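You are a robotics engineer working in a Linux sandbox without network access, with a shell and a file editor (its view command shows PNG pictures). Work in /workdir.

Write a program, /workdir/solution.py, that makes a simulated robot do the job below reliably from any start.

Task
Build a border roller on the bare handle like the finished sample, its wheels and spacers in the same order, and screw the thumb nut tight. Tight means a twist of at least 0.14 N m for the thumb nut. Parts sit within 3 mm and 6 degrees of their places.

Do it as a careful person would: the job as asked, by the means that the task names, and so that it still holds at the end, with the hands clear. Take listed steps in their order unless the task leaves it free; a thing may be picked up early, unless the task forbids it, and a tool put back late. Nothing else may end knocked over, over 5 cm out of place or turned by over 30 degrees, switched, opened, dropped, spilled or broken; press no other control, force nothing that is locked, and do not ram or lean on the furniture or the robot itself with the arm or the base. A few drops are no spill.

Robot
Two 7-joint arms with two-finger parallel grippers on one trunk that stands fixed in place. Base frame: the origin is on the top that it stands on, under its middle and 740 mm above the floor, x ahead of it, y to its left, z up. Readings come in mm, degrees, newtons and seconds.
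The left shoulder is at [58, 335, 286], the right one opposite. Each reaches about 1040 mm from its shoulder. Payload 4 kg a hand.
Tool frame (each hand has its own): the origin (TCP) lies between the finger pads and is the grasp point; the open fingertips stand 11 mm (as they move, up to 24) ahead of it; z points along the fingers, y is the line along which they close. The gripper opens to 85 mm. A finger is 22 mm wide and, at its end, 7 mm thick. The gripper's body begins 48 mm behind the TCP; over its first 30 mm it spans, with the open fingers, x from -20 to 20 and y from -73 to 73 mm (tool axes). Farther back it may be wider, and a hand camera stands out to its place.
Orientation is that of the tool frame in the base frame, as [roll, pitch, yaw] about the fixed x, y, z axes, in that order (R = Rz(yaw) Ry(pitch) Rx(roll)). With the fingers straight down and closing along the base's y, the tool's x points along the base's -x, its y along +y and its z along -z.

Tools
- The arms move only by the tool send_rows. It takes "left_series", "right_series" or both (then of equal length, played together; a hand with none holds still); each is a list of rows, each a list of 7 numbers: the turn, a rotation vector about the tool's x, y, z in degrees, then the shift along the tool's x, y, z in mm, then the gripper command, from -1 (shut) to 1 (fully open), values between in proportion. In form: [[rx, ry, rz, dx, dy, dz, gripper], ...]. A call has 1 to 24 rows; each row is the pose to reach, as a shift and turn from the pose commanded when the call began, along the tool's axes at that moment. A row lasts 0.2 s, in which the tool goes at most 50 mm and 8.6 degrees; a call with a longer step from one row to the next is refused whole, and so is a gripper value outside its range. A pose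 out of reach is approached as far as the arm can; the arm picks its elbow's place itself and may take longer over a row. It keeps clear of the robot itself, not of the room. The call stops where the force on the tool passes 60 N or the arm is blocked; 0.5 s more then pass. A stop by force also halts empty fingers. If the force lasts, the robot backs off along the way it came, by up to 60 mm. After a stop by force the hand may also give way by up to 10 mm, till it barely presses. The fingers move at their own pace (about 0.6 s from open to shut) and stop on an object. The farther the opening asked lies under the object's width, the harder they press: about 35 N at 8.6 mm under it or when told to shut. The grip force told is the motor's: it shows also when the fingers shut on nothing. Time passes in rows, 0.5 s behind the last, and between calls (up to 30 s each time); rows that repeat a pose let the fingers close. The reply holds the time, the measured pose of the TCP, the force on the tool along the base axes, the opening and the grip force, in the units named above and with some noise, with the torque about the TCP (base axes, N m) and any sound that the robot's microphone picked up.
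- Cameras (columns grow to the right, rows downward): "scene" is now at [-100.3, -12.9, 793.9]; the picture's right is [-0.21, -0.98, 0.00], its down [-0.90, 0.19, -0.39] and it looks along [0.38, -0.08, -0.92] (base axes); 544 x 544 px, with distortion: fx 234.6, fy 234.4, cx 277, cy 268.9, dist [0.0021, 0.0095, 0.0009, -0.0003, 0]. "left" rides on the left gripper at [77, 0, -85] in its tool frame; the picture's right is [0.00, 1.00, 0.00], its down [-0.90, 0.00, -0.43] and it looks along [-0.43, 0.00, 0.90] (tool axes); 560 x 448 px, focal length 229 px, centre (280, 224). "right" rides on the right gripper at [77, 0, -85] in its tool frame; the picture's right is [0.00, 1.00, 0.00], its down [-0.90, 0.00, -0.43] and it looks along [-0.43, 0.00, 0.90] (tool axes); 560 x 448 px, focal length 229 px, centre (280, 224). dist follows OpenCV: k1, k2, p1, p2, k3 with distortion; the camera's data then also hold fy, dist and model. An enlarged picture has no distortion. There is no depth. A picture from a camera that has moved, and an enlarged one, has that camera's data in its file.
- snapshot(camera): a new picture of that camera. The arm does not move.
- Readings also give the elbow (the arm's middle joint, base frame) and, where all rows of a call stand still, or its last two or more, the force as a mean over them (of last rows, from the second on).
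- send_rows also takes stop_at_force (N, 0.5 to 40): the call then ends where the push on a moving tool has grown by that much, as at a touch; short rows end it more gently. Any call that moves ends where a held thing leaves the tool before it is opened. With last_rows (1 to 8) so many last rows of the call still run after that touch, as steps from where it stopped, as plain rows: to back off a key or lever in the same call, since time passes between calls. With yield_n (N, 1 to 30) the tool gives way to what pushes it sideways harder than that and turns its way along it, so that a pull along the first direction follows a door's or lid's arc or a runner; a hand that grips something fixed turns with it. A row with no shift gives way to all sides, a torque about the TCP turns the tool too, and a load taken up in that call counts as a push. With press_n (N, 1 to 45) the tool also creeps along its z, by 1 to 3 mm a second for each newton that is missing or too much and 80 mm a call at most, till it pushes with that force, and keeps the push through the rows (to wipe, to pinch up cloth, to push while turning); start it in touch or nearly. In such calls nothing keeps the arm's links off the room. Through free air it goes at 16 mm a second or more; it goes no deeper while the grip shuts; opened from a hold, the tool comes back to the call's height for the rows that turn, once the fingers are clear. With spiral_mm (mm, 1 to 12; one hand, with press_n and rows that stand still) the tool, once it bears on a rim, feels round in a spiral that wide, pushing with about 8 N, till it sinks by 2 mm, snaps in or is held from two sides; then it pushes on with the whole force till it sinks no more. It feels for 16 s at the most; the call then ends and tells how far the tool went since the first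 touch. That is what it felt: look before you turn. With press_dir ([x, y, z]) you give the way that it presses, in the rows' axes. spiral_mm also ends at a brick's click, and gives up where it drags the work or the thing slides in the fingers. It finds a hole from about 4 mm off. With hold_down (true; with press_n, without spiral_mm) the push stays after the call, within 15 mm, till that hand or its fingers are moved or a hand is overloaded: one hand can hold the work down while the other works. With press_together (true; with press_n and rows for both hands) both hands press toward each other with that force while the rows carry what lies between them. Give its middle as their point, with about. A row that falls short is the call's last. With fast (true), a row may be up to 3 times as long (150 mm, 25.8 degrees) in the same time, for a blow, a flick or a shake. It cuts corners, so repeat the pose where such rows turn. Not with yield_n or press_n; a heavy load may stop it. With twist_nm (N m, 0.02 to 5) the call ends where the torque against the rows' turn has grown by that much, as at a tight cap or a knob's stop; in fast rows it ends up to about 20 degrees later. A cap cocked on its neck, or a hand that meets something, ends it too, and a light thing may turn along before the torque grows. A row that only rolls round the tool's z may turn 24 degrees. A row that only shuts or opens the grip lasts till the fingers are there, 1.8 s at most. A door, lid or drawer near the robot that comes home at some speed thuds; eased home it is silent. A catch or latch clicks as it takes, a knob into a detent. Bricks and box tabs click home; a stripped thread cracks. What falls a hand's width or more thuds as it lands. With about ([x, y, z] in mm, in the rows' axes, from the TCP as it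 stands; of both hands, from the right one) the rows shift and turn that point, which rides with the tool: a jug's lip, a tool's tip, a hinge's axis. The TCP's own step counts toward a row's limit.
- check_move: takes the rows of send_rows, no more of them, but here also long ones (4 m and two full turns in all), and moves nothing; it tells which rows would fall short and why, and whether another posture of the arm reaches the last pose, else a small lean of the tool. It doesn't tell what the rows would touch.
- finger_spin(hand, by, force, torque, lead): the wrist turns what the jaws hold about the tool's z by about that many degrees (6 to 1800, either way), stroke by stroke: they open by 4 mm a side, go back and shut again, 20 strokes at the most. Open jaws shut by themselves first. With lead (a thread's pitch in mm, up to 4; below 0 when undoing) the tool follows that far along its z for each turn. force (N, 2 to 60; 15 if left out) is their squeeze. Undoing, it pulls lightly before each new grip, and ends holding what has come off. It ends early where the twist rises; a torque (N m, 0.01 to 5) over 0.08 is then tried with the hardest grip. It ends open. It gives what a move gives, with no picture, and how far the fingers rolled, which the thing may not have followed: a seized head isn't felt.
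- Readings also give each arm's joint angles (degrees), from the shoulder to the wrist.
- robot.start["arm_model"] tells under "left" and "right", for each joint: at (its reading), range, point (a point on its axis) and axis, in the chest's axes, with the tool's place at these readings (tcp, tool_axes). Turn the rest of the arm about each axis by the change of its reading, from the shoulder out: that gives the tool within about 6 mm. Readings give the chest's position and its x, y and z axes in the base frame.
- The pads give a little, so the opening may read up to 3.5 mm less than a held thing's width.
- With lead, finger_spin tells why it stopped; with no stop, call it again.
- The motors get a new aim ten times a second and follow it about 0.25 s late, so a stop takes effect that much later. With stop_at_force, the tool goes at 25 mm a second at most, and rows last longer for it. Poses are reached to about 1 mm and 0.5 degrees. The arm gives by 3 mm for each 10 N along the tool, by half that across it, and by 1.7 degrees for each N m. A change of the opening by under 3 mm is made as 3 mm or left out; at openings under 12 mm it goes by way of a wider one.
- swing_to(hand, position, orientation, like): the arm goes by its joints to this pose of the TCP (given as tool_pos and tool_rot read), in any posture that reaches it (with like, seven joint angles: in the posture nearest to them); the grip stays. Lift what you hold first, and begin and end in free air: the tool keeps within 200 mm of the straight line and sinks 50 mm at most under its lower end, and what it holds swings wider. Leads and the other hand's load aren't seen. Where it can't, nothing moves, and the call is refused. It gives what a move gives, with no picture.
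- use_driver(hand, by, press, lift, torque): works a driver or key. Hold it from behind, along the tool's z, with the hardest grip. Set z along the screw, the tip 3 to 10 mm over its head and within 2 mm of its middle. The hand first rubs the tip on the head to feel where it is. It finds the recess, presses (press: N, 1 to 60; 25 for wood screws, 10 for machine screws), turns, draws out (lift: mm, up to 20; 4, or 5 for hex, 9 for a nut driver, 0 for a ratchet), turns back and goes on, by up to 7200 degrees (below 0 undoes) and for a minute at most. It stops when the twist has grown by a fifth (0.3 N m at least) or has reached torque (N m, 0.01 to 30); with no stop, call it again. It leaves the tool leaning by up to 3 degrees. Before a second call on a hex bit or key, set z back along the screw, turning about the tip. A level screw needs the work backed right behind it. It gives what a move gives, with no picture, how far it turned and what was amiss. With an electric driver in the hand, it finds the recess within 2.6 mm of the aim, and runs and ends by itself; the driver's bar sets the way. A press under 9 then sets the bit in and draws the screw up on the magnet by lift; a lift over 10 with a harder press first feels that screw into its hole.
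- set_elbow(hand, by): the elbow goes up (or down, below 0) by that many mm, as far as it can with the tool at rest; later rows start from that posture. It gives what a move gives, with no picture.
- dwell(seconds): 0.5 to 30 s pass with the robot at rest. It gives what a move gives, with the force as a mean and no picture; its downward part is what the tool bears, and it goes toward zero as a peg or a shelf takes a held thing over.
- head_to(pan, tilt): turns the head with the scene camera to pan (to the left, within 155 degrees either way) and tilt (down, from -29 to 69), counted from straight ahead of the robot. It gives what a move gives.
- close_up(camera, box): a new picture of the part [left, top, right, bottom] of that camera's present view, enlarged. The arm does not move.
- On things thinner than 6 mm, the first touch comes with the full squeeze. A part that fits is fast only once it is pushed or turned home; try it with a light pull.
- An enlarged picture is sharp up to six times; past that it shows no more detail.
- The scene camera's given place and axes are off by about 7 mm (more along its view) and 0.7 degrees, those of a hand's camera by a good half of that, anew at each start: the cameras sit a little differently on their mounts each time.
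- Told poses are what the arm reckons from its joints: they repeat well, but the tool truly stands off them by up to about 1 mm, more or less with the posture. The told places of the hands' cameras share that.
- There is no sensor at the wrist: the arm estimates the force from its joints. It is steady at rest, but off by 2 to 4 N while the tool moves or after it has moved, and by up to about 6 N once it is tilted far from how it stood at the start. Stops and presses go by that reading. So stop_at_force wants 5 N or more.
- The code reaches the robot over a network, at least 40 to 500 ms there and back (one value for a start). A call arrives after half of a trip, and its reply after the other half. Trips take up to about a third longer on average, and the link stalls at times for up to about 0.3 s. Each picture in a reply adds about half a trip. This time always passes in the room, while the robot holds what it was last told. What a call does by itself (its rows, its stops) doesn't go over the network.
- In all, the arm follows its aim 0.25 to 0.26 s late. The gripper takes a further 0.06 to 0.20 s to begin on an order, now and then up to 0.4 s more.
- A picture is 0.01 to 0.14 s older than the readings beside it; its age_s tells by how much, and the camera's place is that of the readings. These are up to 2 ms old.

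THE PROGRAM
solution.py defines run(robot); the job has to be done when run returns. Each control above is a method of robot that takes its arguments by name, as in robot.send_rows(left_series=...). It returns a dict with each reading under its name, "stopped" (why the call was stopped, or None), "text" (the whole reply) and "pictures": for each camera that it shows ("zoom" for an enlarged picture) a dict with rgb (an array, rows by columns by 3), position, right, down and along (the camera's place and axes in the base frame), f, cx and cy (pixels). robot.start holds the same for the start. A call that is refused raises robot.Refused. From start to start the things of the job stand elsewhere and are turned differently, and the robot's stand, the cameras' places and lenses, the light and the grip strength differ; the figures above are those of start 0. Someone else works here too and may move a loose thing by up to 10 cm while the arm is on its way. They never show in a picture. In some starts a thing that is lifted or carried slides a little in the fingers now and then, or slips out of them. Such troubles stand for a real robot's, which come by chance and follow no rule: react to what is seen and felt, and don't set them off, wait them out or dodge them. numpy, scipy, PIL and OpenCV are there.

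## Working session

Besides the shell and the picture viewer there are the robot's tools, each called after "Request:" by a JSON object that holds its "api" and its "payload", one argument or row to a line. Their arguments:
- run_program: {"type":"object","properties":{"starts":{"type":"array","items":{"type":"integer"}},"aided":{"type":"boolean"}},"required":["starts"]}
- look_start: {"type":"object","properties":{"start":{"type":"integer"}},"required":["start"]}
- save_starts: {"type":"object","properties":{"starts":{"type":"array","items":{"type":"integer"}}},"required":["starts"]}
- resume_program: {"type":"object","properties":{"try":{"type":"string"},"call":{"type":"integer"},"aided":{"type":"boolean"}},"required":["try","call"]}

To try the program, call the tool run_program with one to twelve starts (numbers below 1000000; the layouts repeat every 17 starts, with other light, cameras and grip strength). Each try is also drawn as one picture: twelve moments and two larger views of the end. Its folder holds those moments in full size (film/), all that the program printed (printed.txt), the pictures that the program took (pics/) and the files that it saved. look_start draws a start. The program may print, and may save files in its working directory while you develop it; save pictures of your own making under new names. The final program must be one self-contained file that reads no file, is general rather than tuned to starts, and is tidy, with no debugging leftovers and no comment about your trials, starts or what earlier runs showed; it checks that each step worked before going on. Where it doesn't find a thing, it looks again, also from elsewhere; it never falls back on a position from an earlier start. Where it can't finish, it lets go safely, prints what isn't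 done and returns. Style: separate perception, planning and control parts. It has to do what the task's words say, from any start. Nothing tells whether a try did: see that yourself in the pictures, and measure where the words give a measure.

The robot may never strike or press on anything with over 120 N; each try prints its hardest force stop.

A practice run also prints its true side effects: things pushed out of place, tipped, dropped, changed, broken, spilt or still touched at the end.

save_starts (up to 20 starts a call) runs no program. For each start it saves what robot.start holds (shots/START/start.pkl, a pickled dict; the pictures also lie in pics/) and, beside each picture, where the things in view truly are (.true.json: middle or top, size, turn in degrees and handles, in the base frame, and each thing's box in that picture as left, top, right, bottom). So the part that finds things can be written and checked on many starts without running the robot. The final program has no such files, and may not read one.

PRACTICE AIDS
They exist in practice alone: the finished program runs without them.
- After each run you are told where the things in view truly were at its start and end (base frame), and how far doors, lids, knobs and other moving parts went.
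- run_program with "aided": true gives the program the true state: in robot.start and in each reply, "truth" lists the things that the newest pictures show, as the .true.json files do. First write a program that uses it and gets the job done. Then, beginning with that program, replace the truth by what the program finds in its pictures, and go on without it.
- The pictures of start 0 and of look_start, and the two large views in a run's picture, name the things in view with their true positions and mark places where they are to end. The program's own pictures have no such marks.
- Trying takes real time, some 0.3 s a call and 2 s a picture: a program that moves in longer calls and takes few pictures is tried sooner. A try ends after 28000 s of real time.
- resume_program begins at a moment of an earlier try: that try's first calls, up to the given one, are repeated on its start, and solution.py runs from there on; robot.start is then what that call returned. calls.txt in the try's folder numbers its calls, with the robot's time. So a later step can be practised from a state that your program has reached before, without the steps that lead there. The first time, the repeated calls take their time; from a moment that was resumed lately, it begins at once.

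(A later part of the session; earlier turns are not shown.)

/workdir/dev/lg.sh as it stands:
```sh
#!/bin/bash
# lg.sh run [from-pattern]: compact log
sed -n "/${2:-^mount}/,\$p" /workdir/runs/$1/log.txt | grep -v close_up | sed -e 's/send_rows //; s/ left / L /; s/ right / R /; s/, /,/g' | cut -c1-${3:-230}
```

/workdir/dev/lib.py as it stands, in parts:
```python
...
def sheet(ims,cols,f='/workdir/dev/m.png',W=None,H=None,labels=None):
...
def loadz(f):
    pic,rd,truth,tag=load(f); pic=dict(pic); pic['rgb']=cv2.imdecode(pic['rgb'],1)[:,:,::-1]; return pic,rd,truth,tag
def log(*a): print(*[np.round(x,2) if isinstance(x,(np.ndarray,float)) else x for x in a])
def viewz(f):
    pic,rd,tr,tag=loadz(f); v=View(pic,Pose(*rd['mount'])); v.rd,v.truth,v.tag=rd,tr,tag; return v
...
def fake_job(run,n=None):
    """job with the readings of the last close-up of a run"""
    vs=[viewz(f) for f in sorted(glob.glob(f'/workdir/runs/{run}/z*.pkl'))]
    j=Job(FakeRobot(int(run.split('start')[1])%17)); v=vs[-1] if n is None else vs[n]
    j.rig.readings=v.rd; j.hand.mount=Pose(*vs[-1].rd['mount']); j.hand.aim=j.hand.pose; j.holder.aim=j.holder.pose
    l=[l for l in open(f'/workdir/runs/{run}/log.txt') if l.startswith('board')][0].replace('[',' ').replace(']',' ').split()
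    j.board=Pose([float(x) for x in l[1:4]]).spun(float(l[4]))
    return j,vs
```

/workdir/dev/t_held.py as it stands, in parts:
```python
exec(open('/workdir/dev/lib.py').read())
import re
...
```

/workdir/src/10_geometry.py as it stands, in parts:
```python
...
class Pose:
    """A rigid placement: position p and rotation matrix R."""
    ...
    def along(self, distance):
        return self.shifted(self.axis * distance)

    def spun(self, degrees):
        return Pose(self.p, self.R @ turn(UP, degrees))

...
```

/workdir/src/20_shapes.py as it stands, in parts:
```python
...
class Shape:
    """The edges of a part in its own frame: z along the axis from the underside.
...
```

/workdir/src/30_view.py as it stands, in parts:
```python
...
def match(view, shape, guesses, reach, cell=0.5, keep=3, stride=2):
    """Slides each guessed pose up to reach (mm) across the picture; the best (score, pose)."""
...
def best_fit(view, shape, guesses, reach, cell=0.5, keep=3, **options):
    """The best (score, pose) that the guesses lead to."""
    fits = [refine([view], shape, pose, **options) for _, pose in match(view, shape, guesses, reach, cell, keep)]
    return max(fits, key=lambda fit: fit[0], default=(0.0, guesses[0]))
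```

Request:
{"api": "run_program", "payload": {
  "starts": [6,11,12,16,19,22],
  "aided": true
}}

```text
start 6: the program ran to its end; ended at 1364 s after 523 calls; force stops 0; side effects: none; picture: runs/022_start6/film.png
truly, at the start (base frame, mm): roller handle middle [317.0, 107.0, 54.0], turned -147.0 degrees; roller core middle [367.0, 39.0, 40.0], turned 118.0 degrees; pink pattern wheel middle [582.0, 258.0, 15.0], turned -137.0 degrees; black spacer middle [134.0, -28.0, 13.0], turned -98.0 degrees; green pattern wheel middle [243.0, -163.0, 15.0], turned -122.0 degrees; black spacer middle [592.0, 159.0, 13.0], turned -32.0 degrees; yellow pattern wheel middle [172.0, 89.0, 7.0], turned 67.0 degrees; end collar middle [123.0, -200.0, 5.0], turned 147.0 degrees; thumb nut middle [448.0, 88.0, 15.0], turned -148.0 degrees; sample roller middle [486.0, 267.0, 56.0], turned 45.0 degrees; green t-shirt middle [416.0, 421.0, 23.0], its own corners (two of the hem, then the upper outer ends) [[493.0, 372.0, 2.0], [485.0, 464.0, 15.0], [439.0, 523.0, 11.0], [369.0, 325.0, 1.0]], the middle of its top edge [364.0, 520.0, 14.0], 24% lying open; roller parts board middle [371.0, 67.0, 4.0], turned 45.0 degrees; lantern post middle [613.0, 542.0, 65.0], turned 45.0 degrees; lantern post middle [574.0, 581.0, 65.0], turned 45.0 degrees; lantern post middle [653.0, 582.0, 65.0], turned 45.0 degrees; lantern post middle [614.0, 621.0, 65.0], turned 45.0 degrees
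truly, at the end (base frame, mm): roller handle middle [314.0, 111.0, 54.0], turned -149.0 degrees; roller core middle [369.0, 145.0, 48.0], turned 111.0 degrees; pink pattern wheel middle [369.0, 145.0, 27.0], turned -130.0 degrees; green pattern wheel middle [369.0, 145.0, 50.0], turned -130.0 degrees; black spacer middle [369.0, 145.0, 61.0], turned -70.0 degrees; yellow pattern wheel middle [369.0, 145.0, 73.0], turned 50.0 degrees; end collar middle [369.0, 145.0, 85.0], turned 148.0 degrees; thumb nut middle [369.0, 145.0, 97.0], turned 85.0 degrees; green t-shirt middle [416.0, 421.0, 23.0], its own corners (two of the hem, then the upper outer ends) [[493.0, 372.0, 2.0], [485.0, 464.0, 15.0], [439.0, 523.0, 11.0], [369.0, 325.0, 1.0]], the middle of its top edge [364.0, 520.0, 14.0], 24% lying open; sample roller middle [486.0, 266.0, 56.0], turned 45.0 degrees; lantern post middle [574.0, 581.0, 65.0], turned 45.0 degrees; lantern post middle [613.0, 542.0, 65.0], turned 45.0 degrees; purple lantern panel middle [558.0, 637.0, 57.0], turned 45.0 degrees; green lantern panel middle [534.0, 661.0, 57.0], turned 45.0 degrees; purple lantern panel middle [510.0, 685.0, 57.0], turned 45.0 degrees; lantern post middle [614.0, 621.0, 65.0], turned 45.0 degrees
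Trying again: the core slipped out of the fingers.
Trying again: the wheel slipped out of the fingers.
Trying again: the wheel slipped out of the fingers.
Trying again: the spacer slipped out of the fingers.
Trying again: the spacer slipped out of the fingers.
Trying again: the end collar slipped out of the fingers.
Trying again: the thumb nut slipped out of the fingers.
Trying again: the thumb nut slipped out of the fingers.
Trying again: the thumb nut is not on the axle.
Trying again: the nut does not get tight.
Trying again: the nut does not get tight.
Giving up: the thumb nut is nowhere in sight. Not done: fitting thumb nut; tightening the thumb nut.

start 11: the program ran to its end; ended at 1112 s after 471 calls; force stops 0; side effects: none; picture: runs/022_start11/film.png
truly, at the start (base frame, mm): roller handle middle [273.0, 42.0, 54.0], turned -156.0 degrees; roller core middle [167.0, 69.0, 32.0], turned 114.0 degrees; pink pattern wheel middle [631.0, 242.0, 15.0], turned -13.0 degrees; black spacer middle [161.0, -81.0, 13.0], turned -166.0 degrees; green pattern wheel middle [204.0, -155.0, 15.0], turned -43.0 degrees; black spacer middle [486.0, 169.0, 13.0], turned 176.0 degrees; yellow pattern wheel middle [413.0, -28.0, 15.0], turned 96.0 degrees; end collar middle [78.0, -161.0, 5.0], turned 52.0 degrees; thumb nut middle [482.0, 76.0, 15.0], turned -30.0 degrees; sample roller middle [486.0, 267.0, 56.0], turned 45.0 degrees; roller parts board middle [371.0, 67.0, 4.0], turned 45.0 degrees; green t-shirt middle [416.0, 422.0, 23.0], its own corners (two of the hem, then the upper outer ends) [[493.0, 373.0, 2.0], [485.0, 464.0, 15.0], [439.0, 523.0, 11.0], [369.0, 325.0, 1.0]], the middle of its top edge [364.0, 521.0, 14.0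], 24% lying open
truly, at the end (base frame, mm): roller handle middle [277.0, 32.0, 54.0], turned -152.0 degrees; pink pattern wheel middle [333.0, 61.0, 27.0], turned -135.0 degrees; green pattern wheel middle [333.0, 62.0, 50.0], turned -15.0 degrees; black spacer middle [333.0, 61.0, 61.0], turned 165.0 degrees; yellow pattern wheel middle [333.0, 61.0, 73.0], turned 105.0 degrees; end collar middle [333.0, 61.0, 85.0], turned 60.0 degrees; thumb nut middle [334.0, 61.0, 98.0], turned -45.0 degrees; green t-shirt middle [416.0, 422.0, 23.0], its own corners (two of the hem, then the upper outer ends) [[493.0, 373.0, 2.0], [485.0, 464.0, 15.0], [439.0, 523.0, 11.0], [369.0, 325.0, 1.0]], the middle of its top edge [364.0, 521.0, 14.0], 24% lying open; sample roller middle [486.0, 266.0, 56.0], turned 45.0 degrees; lantern post middle [574.0, 581.0, 65.0], turned 45.0 degrees; lantern post middle [613.0, 542.0, 65.0], turned 45.0 degrees; purple lantern panel middle [558.0, 637.0, 57.0], turned 45.0 degrees; green lantern panel middle [534.0, 661.0, 57.0], turned 45.0 degrees; purple lantern panel middle [510.0, 685.0, 57.0], turned 45.0 degrees; lantern post middle [614.0, 621.0, 65.0], turned 45.0 degrees; lantern post middle [653.0, 582.0, 65.0], turned 45.0 degrees
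Trying again: the core slipped out of the fingers.
Trying again: the wheel slipped out of the fingers.
Trying again: the spacer slipped out of the fingers.
Trying again: the spacer slipped out of the fingers.
Trying again: the spacer does not slide on.
Trying again: the wheel slipped out of the fingers.
Trying again: the thumb nut slipped out of the fingers.
Trying again: the thumb nut slipped out of the fingers.
Trying again: the left hand was stopped: dropped.
Trying again: the thumb nut slipped out of the fingers.
The roller is built like the sample, and its thumb nut is tight.

start 12: the program ran to its end; ended at 1035 s after 436 calls; force stops 0; side effects: none; picture: runs/022_start12/film.png
truly, at the start (base frame, mm): roller handle middle [310.0, 48.0, 54.0], turned -130.0 degrees; roller core middle [404.0, -29.0, 40.0], turned 147.0 degrees; pink pattern wheel middle [599.0, 244.0, 15.0], turned 156.0 degrees; black spacer middle [107.0, -54.0, 13.0], turned 174.0 degrees; green pattern wheel middle [182.0, -175.0, 15.0], turned -180.0 degrees; black spacer middle [523.0, 144.0, 13.0], turned -178.0 degrees; yellow pattern wheel middle [337.0, -51.0, 15.0], turned -135.0 degrees; end collar middle [133.0, 17.0, 5.0], turned -107.0 degrees; thumb nut middle [511.0, 64.0, 15.0], turned -159.0 degrees; sample roller middle [486.0, 267.0, 56.0], turned 45.0 degrees; roller parts board middle [371.0, 67.0, 4.0], turned 45.0 degrees; green t-shirt middle [416.0, 421.0, 23.0], its own corners (two of the hem, then the upper outer ends) [[493.0, 372.0, 2.0], [485.0, 464.0, 15.0], [439.0, 523.0, 11.0], [369.0, 325.0, 1.0]], the middle of its top edge [364.0, 520.0, 14.0], 24% lying open
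truly, at the end (base frame, mm): roller handle middle [308.0, 49.0, 54.0], turned -130.0 degrees; roller core middle [349.0, 98.0, 48.0], turned 136.0 degrees; pink pattern wheel middle [349.0, 98.0, 27.0], turned 76.0 degrees; green pattern wheel middle [349.0, 98.0, 50.0], turned -165.0 degrees; black spacer middle [349.0, 98.0, 38.0], turned 135.0 degrees; yellow pattern wheel middle [348.0, 98.0, 73.0], turned -104.0 degrees; end collar middle [349.0, 98.0, 85.0], turned -88.0 degrees; thumb nut middle [349.0, 98.0, 98.0], turned -134.0 degrees; green t-shirt middle [416.0, 421.0, 23.0], its own corners (two of the hem, then the upper outer ends) [[493.0, 372.0, 2.0], [485.0, 464.0, 15.0], [439.0, 523.0, 11.0], [369.0, 325.0, 1.0]], the middle of its top edge [364.0, 520.0, 14.0], 24% lying open; sample roller middle [485.0, 266.0, 56.0], turned 45.0 degrees; lantern post middle [574.0, 581.0, 65.0], turned 45.0 degrees; lantern post middle [613.0, 542.0, 65.0], turned 45.0 degrees; purple lantern panel middle [558.0, 637.0, 57.0], turned 45.0 degrees; green lantern panel middle [534.0, 661.0, 57.0], turned 45.0 degrees; purple lantern panel middle [510.0, 685.0, 57.0], turned 45.0 degrees; lantern post middle [614.0, 621.0, 65.0], turned 45.0 degrees
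Trying again: the core slipped out of the fingers.
Trying again: the core is not where it was.
Trying again: the wheel slipped out of the fingers.
Trying again: the wheel slipped out of the fingers.
Trying again: the spacer slipped out of the fingers.
Trying again: the spacer slipped out of the fingers.
Trying again: the end collar slipped out of the fingers.
Trying again: the thumb nut slipped out of the fingers.
Trying again: the thumb nut slipped out of the fingers.
The roller is built like the sample, and its thumb nut is tight.

start 16: the program ran to its end; ended at 1043 s after 415 calls; force stops 0; side effects: none; picture: runs/022_start16/film.png
truly, at the start (base frame, mm): roller handle middle [395.0, 123.0, 54.0], turned -17.0 degrees; roller core middle [366.0, 8.0, 40.0], turned -159.0 degrees; pink pattern wheel middle [605.0, 231.0, 15.0], turned 133.0 degrees; black spacer middle [178.0, -68.0, 13.0], turned 31.0 degrees; green pattern wheel middle [269.0, -124.0, 15.0], turned 54.0 degrees; black spacer middle [530.0, 127.0, 13.0], turned -139.0 degrees; yellow pattern wheel middle [273.0, -13.0, 15.0], turned 5.0 degrees; end collar middle [175.0, 14.0, 13.0], turned -157.0 degrees; thumb nut middle [454.0, 16.0, 15.0], turned 132.0 degrees; sample roller middle [486.0, 267.0, 56.0], turned 45.0 degrees; green t-shirt middle [416.0, 422.0, 23.0], its own corners (two of the hem, then the upper outer ends) [[493.0, 373.0, 2.0], [485.0, 464.0, 15.0], [439.0, 523.0, 11.0], [369.0, 325.0, 1.0]], the middle of its top edge [364.0, 521.0, 14.0], 24% lying open; roller parts board middle [371.0, 67.0, 4.0], turned 45.0 degrees; lantern post middle [613.0, 542.0, 65.0], turned 45.0 degrees; lantern post middle [574.0, 581.0, 65.0], turned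 45.0 degrees; lantern post middle [653.0, 582.0, 65.0], turned 45.0 degrees; lantern post middle [614.0, 621.0, 65.0], turned 45.0 degrees
truly, at the end (base frame, mm): roller handle middle [345.0, 88.0, 54.0], turned -166.0 degrees; roller core middle [407.0, 104.0, 48.0], turned -149.0 degrees; pink pattern wheel middle [407.0, 104.0, 27.0], turned 151.0 degrees; green pattern wheel middle [406.0, 104.0, 50.0], turned 30.0 degrees; black spacer middle [407.0, 104.0, 38.0], turned -149.0 degrees; yellow pattern wheel middle [406.0, 104.0, 73.0], turned 32.0 degrees; end collar middle [407.0, 104.0, 85.0], turned -154.0 degrees; thumb nut middle [407.0, 104.0, 98.0], turned 134.0 degrees; green t-shirt middle [416.0, 422.0, 23.0], its own corners (two of the hem, then the upper outer ends) [[493.0, 373.0, 2.0], [485.0, 464.0, 15.0], [439.0, 523.0, 11.0], [369.0, 325.0, 1.0]], the middle of its top edge [364.0, 521.0, 14.0], 24% lying open; sample roller middle [486.0, 266.0, 56.0], turned 45.0 degrees; lantern post middle [574.0, 581.0, 65.0], turned 45.0 degrees; lantern post middle [613.0, 542.0, 65.0], turned 45.0 degrees; purple lantern panel middle [558.0, 637.0, 57.0], turned 45.0 degrees; green lantern panel middle [534.0, 661.0, 57.0], turned 45.0 degrees; purple lantern panel middle [510.0, 685.0, 57.0], turned 45.0 degrees; lantern post middle [614.0, 621.0, 65.0], turned 45.0 degrees
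Trying again: the handle slipped out of the fingers.
Trying again: the wheel slipped out of the fingers.
Trying again: the spacer slipped out of the fingers.
Trying again: the spacer slipped out of the fingers.
Trying again: the wheel slipped out of the fingers.
Trying again: the end collar slipped out of the fingers.
Trying again: the thumb nut slipped out of the fingers.
Trying again: the thumb nut slipped out of the fingers.
The roller is built like the sample, and its thumb nut is tight.

start 19: the program ran to its end; ended at 1332 s after 521 calls; force stops 0; side effects: none; picture: runs/022_start19/film.png
truly, at the start (base frame, mm): roller handle middle [342.0, 123.0, 54.0], turned 45.0 degrees; roller core middle [264.0, 2.0, 40.0], turned -10.0 degrees; pink pattern wheel middle [502.0, 113.0, 15.0], turned 45.0 degrees; black spacer middle [292.0, -111.0, 13.0], turned -5.0 degrees; green pattern wheel middle [130.0, -131.0, 15.0], turned -29.0 degrees; black spacer middle [634.0, 221.0, 13.0], turned -139.0 degrees; yellow pattern wheel middle [388.0, -40.0, 15.0], turned 129.0 degrees; end collar middle [176.0, -199.0, 13.0], turned -53.0 degrees; thumb nut middle [465.0, 64.0, 15.0], turned 155.0 degrees; sample roller middle [486.0, 267.0, 56.0], turned 45.0 degrees; roller parts board middle [371.0, 67.0, 4.0], turned 45.0 degrees; green t-shirt middle [416.0, 422.0, 23.0], its own corners (two of the hem, then the upper outer ends) [[493.0, 373.0, 2.0], [485.0, 464.0, 15.0], [439.0, 523.0, 11.0], [369.0, 325.0, 1.0]], the middle of its top edge [364.0, 521.0, 14.0], 24% lying open
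truly, at the end (base frame, mm): roller handle middle [285.0, 33.0, 54.0], turned -166.0 degrees; roller core middle [348.0, 48.0, 48.0], turned -132.0 degrees; pink pattern wheel middle [348.0, 48.0, 27.0], turned 47.0 degrees; black spacer middle [348.0, 48.0, 38.0], turned -11.0 degrees; green pattern wheel middle [348.0, 48.0, 50.0], turned -11.0 degrees; black spacer middle [348.0, 48.0, 61.0], turned -132.0 degrees; yellow pattern wheel middle [348.0, 48.0, 73.0], turned 108.0 degrees; end collar middle [348.0, 48.0, 85.0], turned -62.0 degrees; thumb nut middle [348.0, 48.0, 98.0], turned 157.0 degrees; green t-shirt middle [416.0, 422.0, 23.0], its own corners (two of the hem, then the upper outer ends) [[493.0, 373.0, 2.0], [485.0, 464.0, 15.0], [439.0, 523.0, 11.0], [369.0, 325.0, 1.0]], the middle of its top edge [364.0, 521.0, 14.0], 24% lying open; sample roller middle [486.0, 267.0, 56.0], turned 45.0 degrees; lantern post middle [574.0, 581.0, 65.0], turned 45.0 degrees; lantern post middle [613.0, 542.0, 65.0], turned 45.0 degrees; purple lantern panel middle [558.0, 637.0, 57.0], turned 45.0 degrees; green lantern panel middle [534.0, 661.0, 57.0], turned 45.0 degrees; purple lantern panel middle [510.0, 685.0, 57.0], turned 45.0 degrees
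Trying again: the handle slipped out of the fingers.
Trying again: the core slipped out of the fingers.
Trying again: the wheel is not where it was.
Trying again: the wheel slipped out of the fingers.
Trying again: the wheel slipped out of the fingers.
Trying again: the spacer slipped out of the fingers.
Trying again: the spacer slipped out of the fingers.
Trying again: the wheel slipped out of the fingers.
Trying again: the end collar slipped out of the fingers.
Trying again: the thumb nut slipped out of the fingers.
Trying again: the thumb nut slipped out of the fingers.
The roller is built like the sample, and its thumb nut is tight.

start 22: the program ran to its end; ended at 710 s after 251 calls; force stops 0; side effects: none; picture: runs/022_start22/film.png
truly, at the start (base frame, mm): roller handle middle [260.0, 84.0, 54.0], turned -15.0 degrees; roller core middle [210.0, -61.0, 40.0], turned -1.0 degrees; pink pattern wheel middle [491.0, 177.0, 15.0], turned 130.0 degrees; black spacer middle [165.0, -112.0, 13.0], turned -108.0 degrees; green pattern wheel middle [153.0, -218.0, 15.0], turned -76.0 degrees; black spacer middle [590.0, 215.0, 13.0], turned -126.0 degrees; yellow pattern wheel middle [280.0, -98.0, 15.0], turned 133.0 degrees; end collar middle [97.0, -1.0, 5.0], turned 12.0 degrees; thumb nut middle [358.0, -117.0, 7.0], turned 42.0 degrees; sample roller middle [450.0, 231.0, 56.0], turned 45.0 degrees; green t-shirt middle [381.0, 386.0, 23.0], its own corners (two of the hem, then the upper outer ends) [[458.0, 337.0, 2.0], [450.0, 429.0, 15.0], [404.0, 488.0, 11.0], [334.0, 290.0, 1.0]], the middle of its top edge [328.0, 485.0, 14.0], 24% lying open; roller parts board middle [336.0, 32.0, 4.0], turned 45.0 degrees; lantern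 post middle [578.0, 507.0, 65.0], turned 45.0 degrees; lantern post middle [539.0, 546.0, 65.0], turned 45.0 degrees; lantern post middle [617.0, 547.0, 65.0], turned 45.0 degrees; lantern post middle [578.0, 586.0, 65.0], turned 45.0 degrees
truly, at the end (base frame, mm): roller handle middle [293.0, 35.0, 54.0], turned -165.0 degrees; roller core middle [291.0, 21.0, 62.0], turned -31.0 degrees; pink pattern wheel middle [491.0, 177.0, 15.0], turned 130.0 degrees; black spacer middle [165.0, -112.0, 13.0], turned -108.0 degrees; green pattern wheel middle [153.0, -218.0, 15.0], turned -76.0 degrees; black spacer middle [590.0, 215.0, 13.0], turned -126.0 degrees; yellow pattern wheel middle [280.0, -98.0, 15.0], turned 133.0 degrees; end collar middle [97.0, -1.0, 5.0], turned 12.0 degrees; thumb nut middle [358.0, -117.0, 7.0], turned 42.0 degrees; green t-shirt middle [381.0, 386.0, 23.0], its own corners (two of the hem, then the upper outer ends) [[458.0, 337.0, 2.0], [450.0, 429.0, 15.0], [404.0, 488.0, 11.0], [334.0, 290.0, 1.0]], the middle of its top edge [328.0, 485.0, 14.0], 24% lying open; lantern post middle [539.0, 546.0, 65.0], turned 45.0 degrees; lantern post middle [578.0, 507.0, 65.0], turned 45.0 degrees; sample roller middle [450.0, 231.0, 56.0], turned 45.0 degrees; purple lantern panel middle [523.0, 602.0, 57.0], turned 45.0 degrees; green lantern panel middle [499.0, 626.0, 57.0], turned 45.0 degrees; lantern post middle [578.0, 586.0, 65.0], turned 45.0 degrees
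Trying again: the handle slipped out of the fingers.
Trying again: the core slipped out of the fingers.
Trying again: the core is nowhere in sight.
Trying again: the core is nowhere in sight.
Trying again: the core is nowhere in sight.
Giving up: the core is nowhere in sight. Not done: fitting core, wheel, spacer, wheel, spacer, wheel, end collar, thumb nut; tightening the thumb nut.
```

```bash
cd /workdir && cat > dev/drops.py <<'E'
exec(open('/workdir/dev/lib.py').read())
import re
for run in sorted(sum([glob.glob('runs/'+r) for r in sys.argv[1:]],[])):
    ls=open(run+'/log.txt').read().split('\n'); print(run)
    for i,l in enumerate(ls):
        if not l.startswith('DROP'): continue
        kind=l[5:l.index('[')].strip(); p=np.array(l[l.index('[')+1:-1].split(),float)
        ns=[int(m[1]) for x in ls[i:i+24] if (m:=re.match(r'# (\d+) close_up left survey',x))][:5]
        ts={ (t['name'],tuple(t['centre'])):t for n in ns for t in loadz(f'{run}/z{n:04d}.pkl')[2] if kind.split()[-1] in t['name'] and 'centre' in t and 'sample' not in t['name']}
        t=min(ts.values(),key=lambda t:np.linalg.norm((t['centre']-p)[:2])) if ts else None
        print('  ',kind,'from z %.0f'%p[2],t and ('moved %.0f z %.0f tilt %s'%(np.linalg.norm((t['centre']-p)[:2]),t['centre'][2],t.get('tilt',0))))
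E
python3 dev/drops.py '022*' | awk '/^runs/{printf "\n%s:",$1; next}{printf "%s;",$0}' | sed 's/  */ /g'; echo; dev/lg.sh 022_start6 | grep -v '^# .* [LR]  \[' | grep -v '^   [sh]' | tail -52 | sed 's/ T \[[^]]*\]//; s/ q \[[^]]*\]//; s/array//g' | cut -c1-220
```

```text
runs/022_start11: core from z 75 moved 2 z 32 tilt 0; wheel from z 132 moved 62 z 15 tilt 180; spacer from z 44 moved 1 z 13 tilt 0; spacer from z 128 moved 2 z 81 tilt 29; wheel from z 148 moved 27 z 15 tilt 0; thumb nut from z 151 moved 9 z 15 tilt 0; thumb nut from z 130 moved 108 z 15 tilt 0;
runs/022_start12: core from z 105 moved 2 z 40 tilt 0; wheel from z 64 moved 1 z 15 tilt 0; wheel from z 133 moved 57 z 15 tilt 180; spacer from z 76 moved 0 z 39 tilt 0; spacer from z 137 moved 24 z 39 tilt 0; end collar from z 149 moved 9 z 13 tilt 0; thumb nut from z 143 moved 77 z 15 tilt 0; thumb nut from z 47 moved 1 z 15 tilt 0;
runs/022_start16: handle from z 150 moved 5 z 54 tilt 0; core from z 117 None; wheel from z 64 moved 1 z 15 tilt 0; spacer from z 148 moved 9 z 13 tilt 0; spacer from z 44 moved 2 z 13 tilt 0; wheel from z 44 moved 1 z 15 tilt 0; end collar from z 44 moved 2 z 13 tilt 0; thumb nut from z 67 moved 2 z 15 tilt 0; thumb nut from z 47 moved 2 z 15 tilt 0;
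runs/022_start19: handle from z 150 moved 1 z 54 tilt 0; core from z 187 moved 68 z 21 tilt 98; wheel from z 147 moved 2 z 15 tilt 0; wheel from z 64 moved 1 z 15 tilt 0; spacer from z 64 moved 1 z 13 tilt 0; spacer from z 44 moved 1 z 13 tilt 0; end collar from z 148 moved 30 z 13 tilt 0; thumb nut from z 49 moved 1 z 15 tilt 0; thumb nut from z 68 moved 0 z 15 tilt 0;
runs/022_start22: handle from z 150 moved 1 z 54 tilt 0; core from z 172 moved 71 z 62 tilt 0;
runs/022_start6: core from z 146 moved 1 z 48 tilt 0; wheel from z 140 moved 9 z 21 tilt 14; wheel from z 69 moved 9 z 17 tilt 5; spacer from z 148 moved 6 z 13 tilt 0; spacer from z 64 moved 1 z 13 tilt 0; end collar from z 36 moved 1 z 5 tilt 0; thumb nut from z 151 moved 55 z 15 tilt 180; thumb nut from z 46 moved 2 z 15 tilt 180;
again thumb nut (0.75,([337.13, 12.67,  4.83]),0.1,-0.1)
# 374 768.6 L {'stop_at_force': 7.0} [337.0,12.8,32.4] [179.9,0.0,-45.1] F [-0.1,0.1,1.4] w 47.3 0.1 
option 0.0 [370.04 142.63 137.79] lean 0 yaw 133 open 45
option 6.2 [258.78  71.99  35.67] lean 30 yaw 32 open 48
# 380 782.4 R {'stop_at_force': 7.0} [258.6,72.6,35.8] [179.9,29.9,-147.5] F [-0.7,-0.7,0.8] w 48.0 0.0 
spindle [0.61] [370.32 142.84  93.  ] 0.2 -1.2
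held 0.69 [-0.01 -0.84 27.22] [  0.16   0.27 -57.3 ] was [ 0.04  0.1  27.77] [  0.08  -0.02 -57.3 ]
# 386 790.6 L {'stop_at_force': 5} [370.0,142.6,118.3] [179.8,-0.1,-46.4] F [-1.5,-0.7,0.8] w 28.8 24.0 
nut above home [0.24 0.2  0.08]
# 387 839.5 finger_spin L {'by': 720.0,'lead': 1.0,'torque': 0.18} [369.8,143.3,117.9] [-179.4,0.1,133.2] F [-0.5,-0.6,1.6] w 44.4 0.0 fingers rolled: 720.0 | strokes: 5
spindle [0.41,0.5,0.44,0.44,0.47] [369.86 143.81  93.01] 0.19 7.6
seat thumb nut None
TROUBLE the thumb nut is not on the axle
stock 
spindle [0.38,0.46,0.42,0.42,0.4] [369.91 143.48  92.92] 0.07 -24.0
seat thumb nut (0.62,([-0.66,-0.61,-2.65]),0.7)
option 6.2 [257.93  74.12  35.57] lean 30 yaw 32 open 48
# 410 900.9 R {'stop_at_force': 7.0} [257.8,74.0,35.1] [-179.8,29.9,-148.0] F [0.4,-0.2,1.1] w 48.5 0.0 
# 414 907.1 L {'stop_at_force': 7.0} [369.7,142.9,114.5] [179.9,-0.1,-136.9] F [-1.4,-2.2,2.5] w 47.3 0.1 
# 416 954.0 finger_spin L {'by': 540.0,'lead': 1.0,'torque': 0.3} [369.6,142.2,115.4] [-179.7,0.2,-137.8] F [-2.0,-0.8,1.4] w 44.4 0.0 fingers rolled: 540.0 | strokes: 5
spindle [0.39,0.43,0.43,0.43,0.41] [369.48 144.07  92.94] 0.4 24.8
seat thumb nut (0.64,([-0.52,-0.86,-2.94]),0.6)
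# 423 963.2 L {'stop_at_force': 7.0} [369.1,142.9,114.9] [-179.9,0.2,-139.4] F [0.0,-2.1,1.9] w 47.3 0.0 
# 425 1010.1 finger_spin L {'by': 540.0,'lead': 1.0,'torque': 0.23} [370.2,143.9,114.8] [-179.3,0.4,-139.8] F [-1.0,-1.4,1.7] w 44.4 0.0 fingers rolled: 540.0 | strokes: 5
spindle [0.38,0.46,0.42,0.41,0.42] [369.86 144.01  92.97] 0.42 4.1
seat thumb nut (0.61,([-0.71,-0.51,-2.86]),1.7)
# 432 1019.3 L {'stop_at_force': 7.0} [368.9,143.8,115.2] [179.7,0.1,-139.7] F [-0.6,-0.7,2.5] w 46.8 0.0 
# 434 1066.5 finger_spin L {'by': 540.0,'lead': 1.0,'torque': 0.18} [368.6,143.1,114.9] [179.6,0.3,-139.6] F [-1.1,-1.5,1.4] w 44.4 0.1 fingers rolled: 540.0 | strokes: 5
spindle [0.42,0.48,0.45,0.45,0.45] [369.21 144.44  93.  ] 0.4 -2.4
seat thumb nut None
TROUBLE the nut does not get tight
stock 
spindle [0.4,0.47,0.45,0.45,0.44] [369.23 144.42  93.03] 0.38 18.7
seat thumb nut (0.63,([-0.96,-0.42,-3.01]),0.1)
option 6.2 [256.45  76.35  35.68] lean 30 yaw 31 open 48
# 457 1123.1 R {'stop_at_force': 7.0} [256.0,75.8,35.2] [-179.8,30.0,-148.6] F [0.2,-1.4,2.5] w 48.5 0.0 
# 461 1128.5 L {'stop_at_force': 7.0} [368.3,143.9,114.3] [179.9,-0.1,-138.7] F [-0.6,-1.5,2.4] w 46.8 0.0 
# 463 1175.4 finger_spin L {'by': 540.0,'lead': 1.0,'torque': 0.3} [369.3,144.8,115.1] [-179.6,-0.3,-139.6] F [-1.2,-1.6,1.3] w 44.4 0.2 fingers rolled: 540.0 | strokes: 5
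spindle [0.42,0.48,0.47,0.47,0.46] [368.94 145.61  93.01] 0.32 -9.2
seat thumb nut (0.67,([-0.37,-0.37,-3.49]),0.5)
# 470 1183.5 L {'stop_at_force': 7.0} [368.4,145.2,114.7] [179.9,-0.1,-140.0] F [0.0,-1.7,1.9] w 47.3 0.1 
# 472 1230.4 finger_spin L {'by': 540.0,'lead': 1.0,'torque': 0.23} [368.3,144.9,115.2] [-179.6,0.5,-139.8] F [-1.5,-1.0,-0.7] w 44.4 0.2 fingers rolled: 540.0 | strokes: 5
spindle [0.44,0.52,0.49,0.48,0.49] [368.62 145.8   93.06] 0.48 -3.0
seat thumb nut None
TROUBLE the nut does not get tight
stock 
spindle [0.44,0.54,0.48,0.48,0.49] [368.51 145.75  93.04] 0.49 -15.2
seat thumb nut None
stock 
stock 
stock 
TROUBLE the thumb nut is nowhere in sight
```

```bash
cd /workdir && python3 - <<'E'
exec(open('/workdir/dev/lib.py').read())
ims=[];lb=[]
def pickf(r,cond,n):
    k=0
    for f in sorted(glob.glob(f'runs/{r}/z*.pkl')):
        pic,rd,tr,tag=loadz(f)
        if cond(tag,tr,int(f[-8:-4])):
            k+=1
            if k in n: ims.append(pic['rgb'][:,:,::-1]); lb.append(f[9:]+' '+tag)
fl=lambda tr,nm:any(nm in t['name'] and t.get('tilt',0)>170 for t in tr)
pickf('022_start11',lambda tag,tr,n:tag=='again wheel' and fl(tr,'wheel'),(2,))
pickf('022_start11',lambda tag,tr,n:tag=='again wheel',(2,))
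pickf('022_start6',lambda tag,tr,n:tag=='again thumb nut' and fl(tr,'nut'),(1,2))
pickf('022_start6',lambda tag,tr,n:tag=='again thumb nut',(2,))
pickf('022_start6',lambda tag,tr,n:tag=='held thumb nut',(1,))
pickf('022_start6',lambda tag,tr,n:tag=='seat' and n>385,(1,))
pickf('022_start22',lambda tag,tr,n:tag=='survey' and n>200,(3,))
sheet(ims,4,W=400,H=320,labels=lb)
E
```

```text
(no output)
```

View /workdir/dev/m.png

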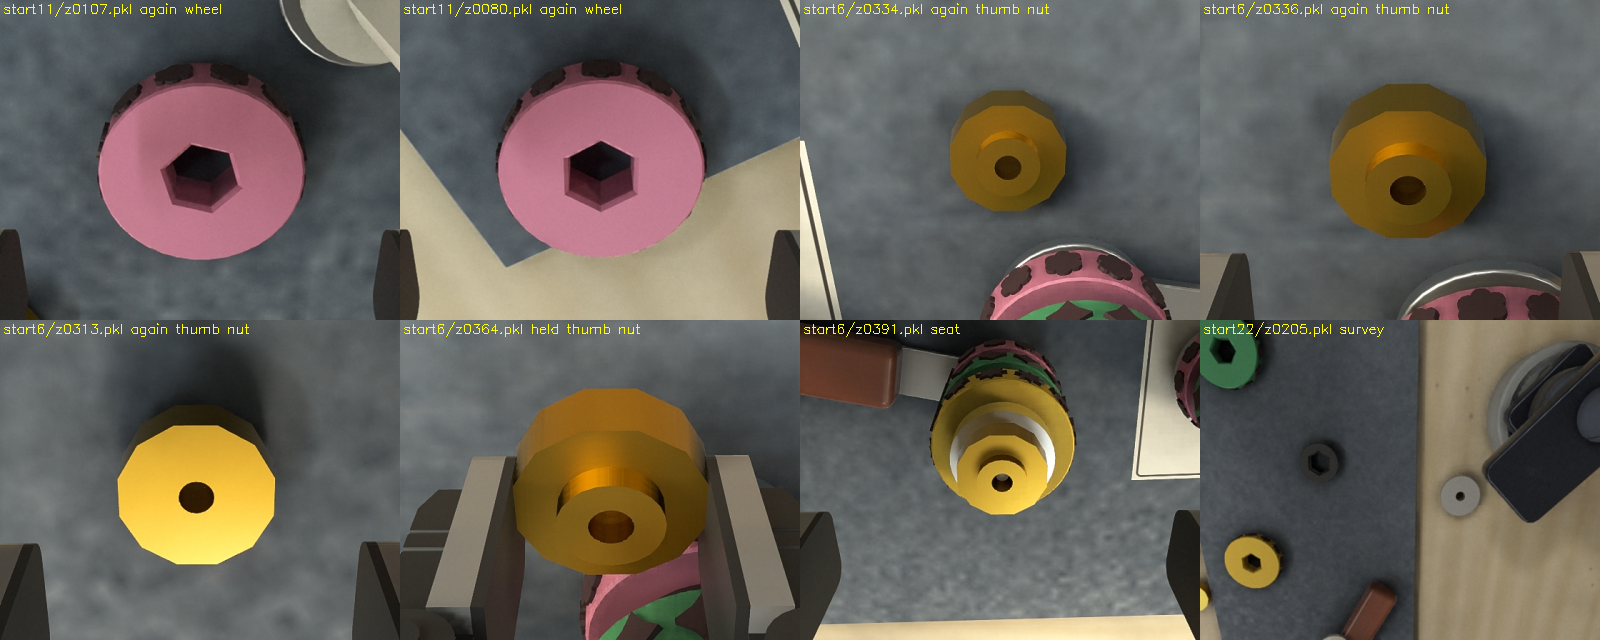

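```bash
cd /workdir && dev/lg.sh 022_start11 | grep -v '^# .* [LR]  \[' | grep -v '^   [shwte]' | sed 's/ T \[[^]]*\]//; s/ q \[[^]]*\]//; s/array//g' | awk '/^DROP spacer/{n++} n>=2' | grep -v "^option\|^again" | head -34 | cut -c1-170; python3 - <<'E'
exec(open('/workdir/dev/lib.py').read())
ims=[];lb=[]
for f in sorted(glob.glob(f'runs/022_start11/z*.pkl')):
    pic,rd,tr,tag=loadz(f)
    t=[t for t in tr if 'spacer' in t['name'] and t['centre'][2]>60 and t.get('tilt',0)>3]
    if t and tag in('spindle','seat'): ims.append(pic['rgb'][:,:,::-1]); lb.append(f[9:]+' '+tag); print(f,t[0]['centre'],t[0]['tilt'])
for f in sorted(glob.glob(f'runs/022_start22/z*.pkl')):
    pic,rd,tr,tag=loadz(f)
    t=[t for t in tr if 'core' in t['name'] and abs(t['centre'][2]-62)<2]
    if t and tag=='survey' and len(ims)<4 and abs(rd['left_tool_pos'][0]-290)<80: ims.append(pic['rgb'][:,:,::-1]); lb.append(f[9:]+' '+tag)
sheet(ims[:4],4,W=400,H=320,labels=lb)
E
```

```text
DROP spacer [331.33  68.48 127.95]
TROUBLE the spacer slipped out of the fingers
stock 
spindle [0.52,0.52,0.27] [331.95  67.51  93.  ] 0.22 16.9
seat spacer None
# 181 342.9 L {'stop_at_force': 7.0} [486.7,168.1,32.4] [180.0,0.2,-82.0] F [0.2,-1.4,0.3] w 52.4 0.1 
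spindle [0.51] [331.77  67.38  92.99] 0.32 15.9
held 0.8 [ 0.73 -0.2  24.3 ] [ -0.09   0.19 -57.3 ] was [ 0.51  0.47 24.48] [ -0.19  -0.1  -57.3 ]
# 188 355.4 L {'stop_at_force': 7.0} [331.9,67.9,67.4] [179.7,0.2,-88.6] F [-1.1,-1.6,2.1] w 33.5 28.0 stopped in row 23 (left hand): the force on the tool changed by as 
short 8.41
# 189 356.5 L {'stop_at_force': 7.0} [332.0,67.8,67.4] [179.7,0.1,-88.6] F [-0.6,-1.9,1.3] w 33.5 28.0 stopped in row 3 (left hand): the force on the tool changed by as m
short 8.41
# 190 357.7 L {'stop_at_force': 7.0} [332.1,67.8,67.4] [179.7,0.2,-88.6] F [-0.3,-2.2,1.7] w 33.5 28.4 stopped in row 3 (left hand): the force on the tool changed by as m
short 8.41
# 192 375.8 L {'press_n': 8,'spiral_mm': 2,'press_dir': [0.0029670553750018643,-0.005235940784181028,0.999981890589278]} [332.4,67.2,67.3] [-179.9,0.2,-89.5] F [-0.1,3.0,
short 8.31
TROUBLE the spacer does not slide on
# 197 387.5 L {'stop_at_force': 7.0} [276.9,-71.9,32.5] [179.9,-0.1,-104.2] F [-0.7,-0.4,3.9] w 33.5 28.0 
stock 
spindle [0.63,0.63,0.23] [332.2   64.94  93.03] 0.24 15.5
seat spacer (0.75,([-0.05,-0.71, 0.42]),0.1)
spindle [0.63,0.63,0.19] [332.23  64.93  93.07] 0.29 15.5
seat wheel None
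# 222 439.4 L {'stop_at_force': 7.0} [204.9,-155.5,31.5] [179.9,-0.1,-133.2] F [0.4,-2.1,0.2] w 71.2 0.1 
DROP wheel [ 204.8  -155.4   147.77]
TROUBLE the wheel slipped out of the fingers
stock 
spindle [0.66,0.66,0.19] [331.82  64.98  93.03] 0.32 15.4
seat wheel None
# 245 497.5 L {'stop_at_force': 7.0} [216.9,-132.4,32.1] [-179.6,-0.1,-129.6] F [1.3,-1.8,0.2] w 71.2 0.0 
spindle [0.64] [331.54  64.81  93.06] 0.12 15.2
held 0.73 [ 1.16 -0.29 23.65] [  0.14  -0.32 -57.3 ] was [-0.48 -0.16 23.67] [  0.15  -0.06 -57.3 ]
# 252 507.9 L {'stop_at_force': 7.0} [331.5,65.6,104.0] [-179.4,-0.2,-104.5] F [0.6,-0.7,2.3] w 51.1 27.3 stopped in row 11 (left hand): the force on the tool changed by 
short 36.5
runs/022_start11/z0174.pkl [329.0, 68.0, 81.0] 29
runs/022_start11/z0175.pkl [329.0, 68.0, 81.0] 29
runs/022_start11/z0185.pkl [329.0, 68.0, 81.0] 29
```

View /workdir/dev/m.png

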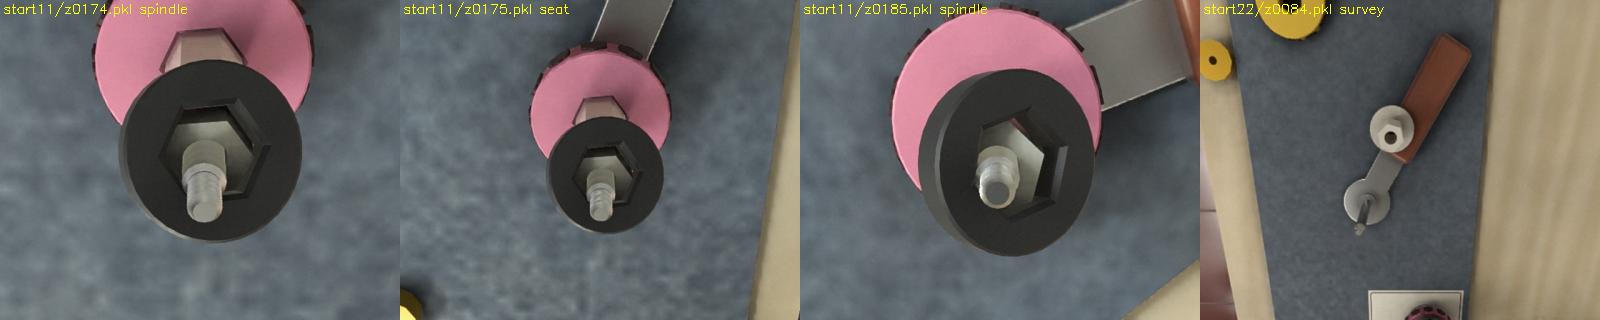

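```bash
cd /workdir && python3 - <<'E'
exec(open('/workdir/dev/lib.py').read())
FL=np.diag([1,-1,-1.])
for f in ('z0336','z0364','z0334'):
  v=viewz(f'runs/022_start6/{f}.pkl'); t=[t for t in v.truth if 'nut' in t['name']][0]
  out=[]
  for r in (7,7.5,7.75,8,8.25,8.5):
    sh=Shape(rims=[(14, 15, 12, 1.0), (14, 3.25, 0, 2.0), (4, 15, 12, 0.6),(0,r,0,1),(0,3.25,0,2),(4,r,0,.5)], solids=[(4, 14, 15, 12, 3.25, 0),(0,4,r,0,3.25,0)])
    s,p=best_fit(v,sh,[Pose(t['centre'],FL).along(-7).spun(a) for a in range(0,30,5)],4)
    out.append((r,round(s,2)))
  print(out,p.p,t['centre'])
E
```

```text
[(7, 0.66), (7.5, 0.66), (7.75, 0.74), (8, 0.85), (8.25, 0.7), (8.5, 0.63)] [419.03 117.53  22.65] [419.0, 117.0, 15.0]
[(7, 0.62), (7.5, 0.61), (7.75, 0.7), (8, 0.84), (8.25, 0.68), (8.5, 0.6)] [420.25 118.43  54.39] [420.0, 118.0, 47.0]
[(7, 0.66), (7.5, 0.67), (7.75, 0.77), (8, 0.84), (8.25, 0.72), (8.5, 0.64)] [418.81 117.62  22.63] [419.0, 117.0, 15.0]
```

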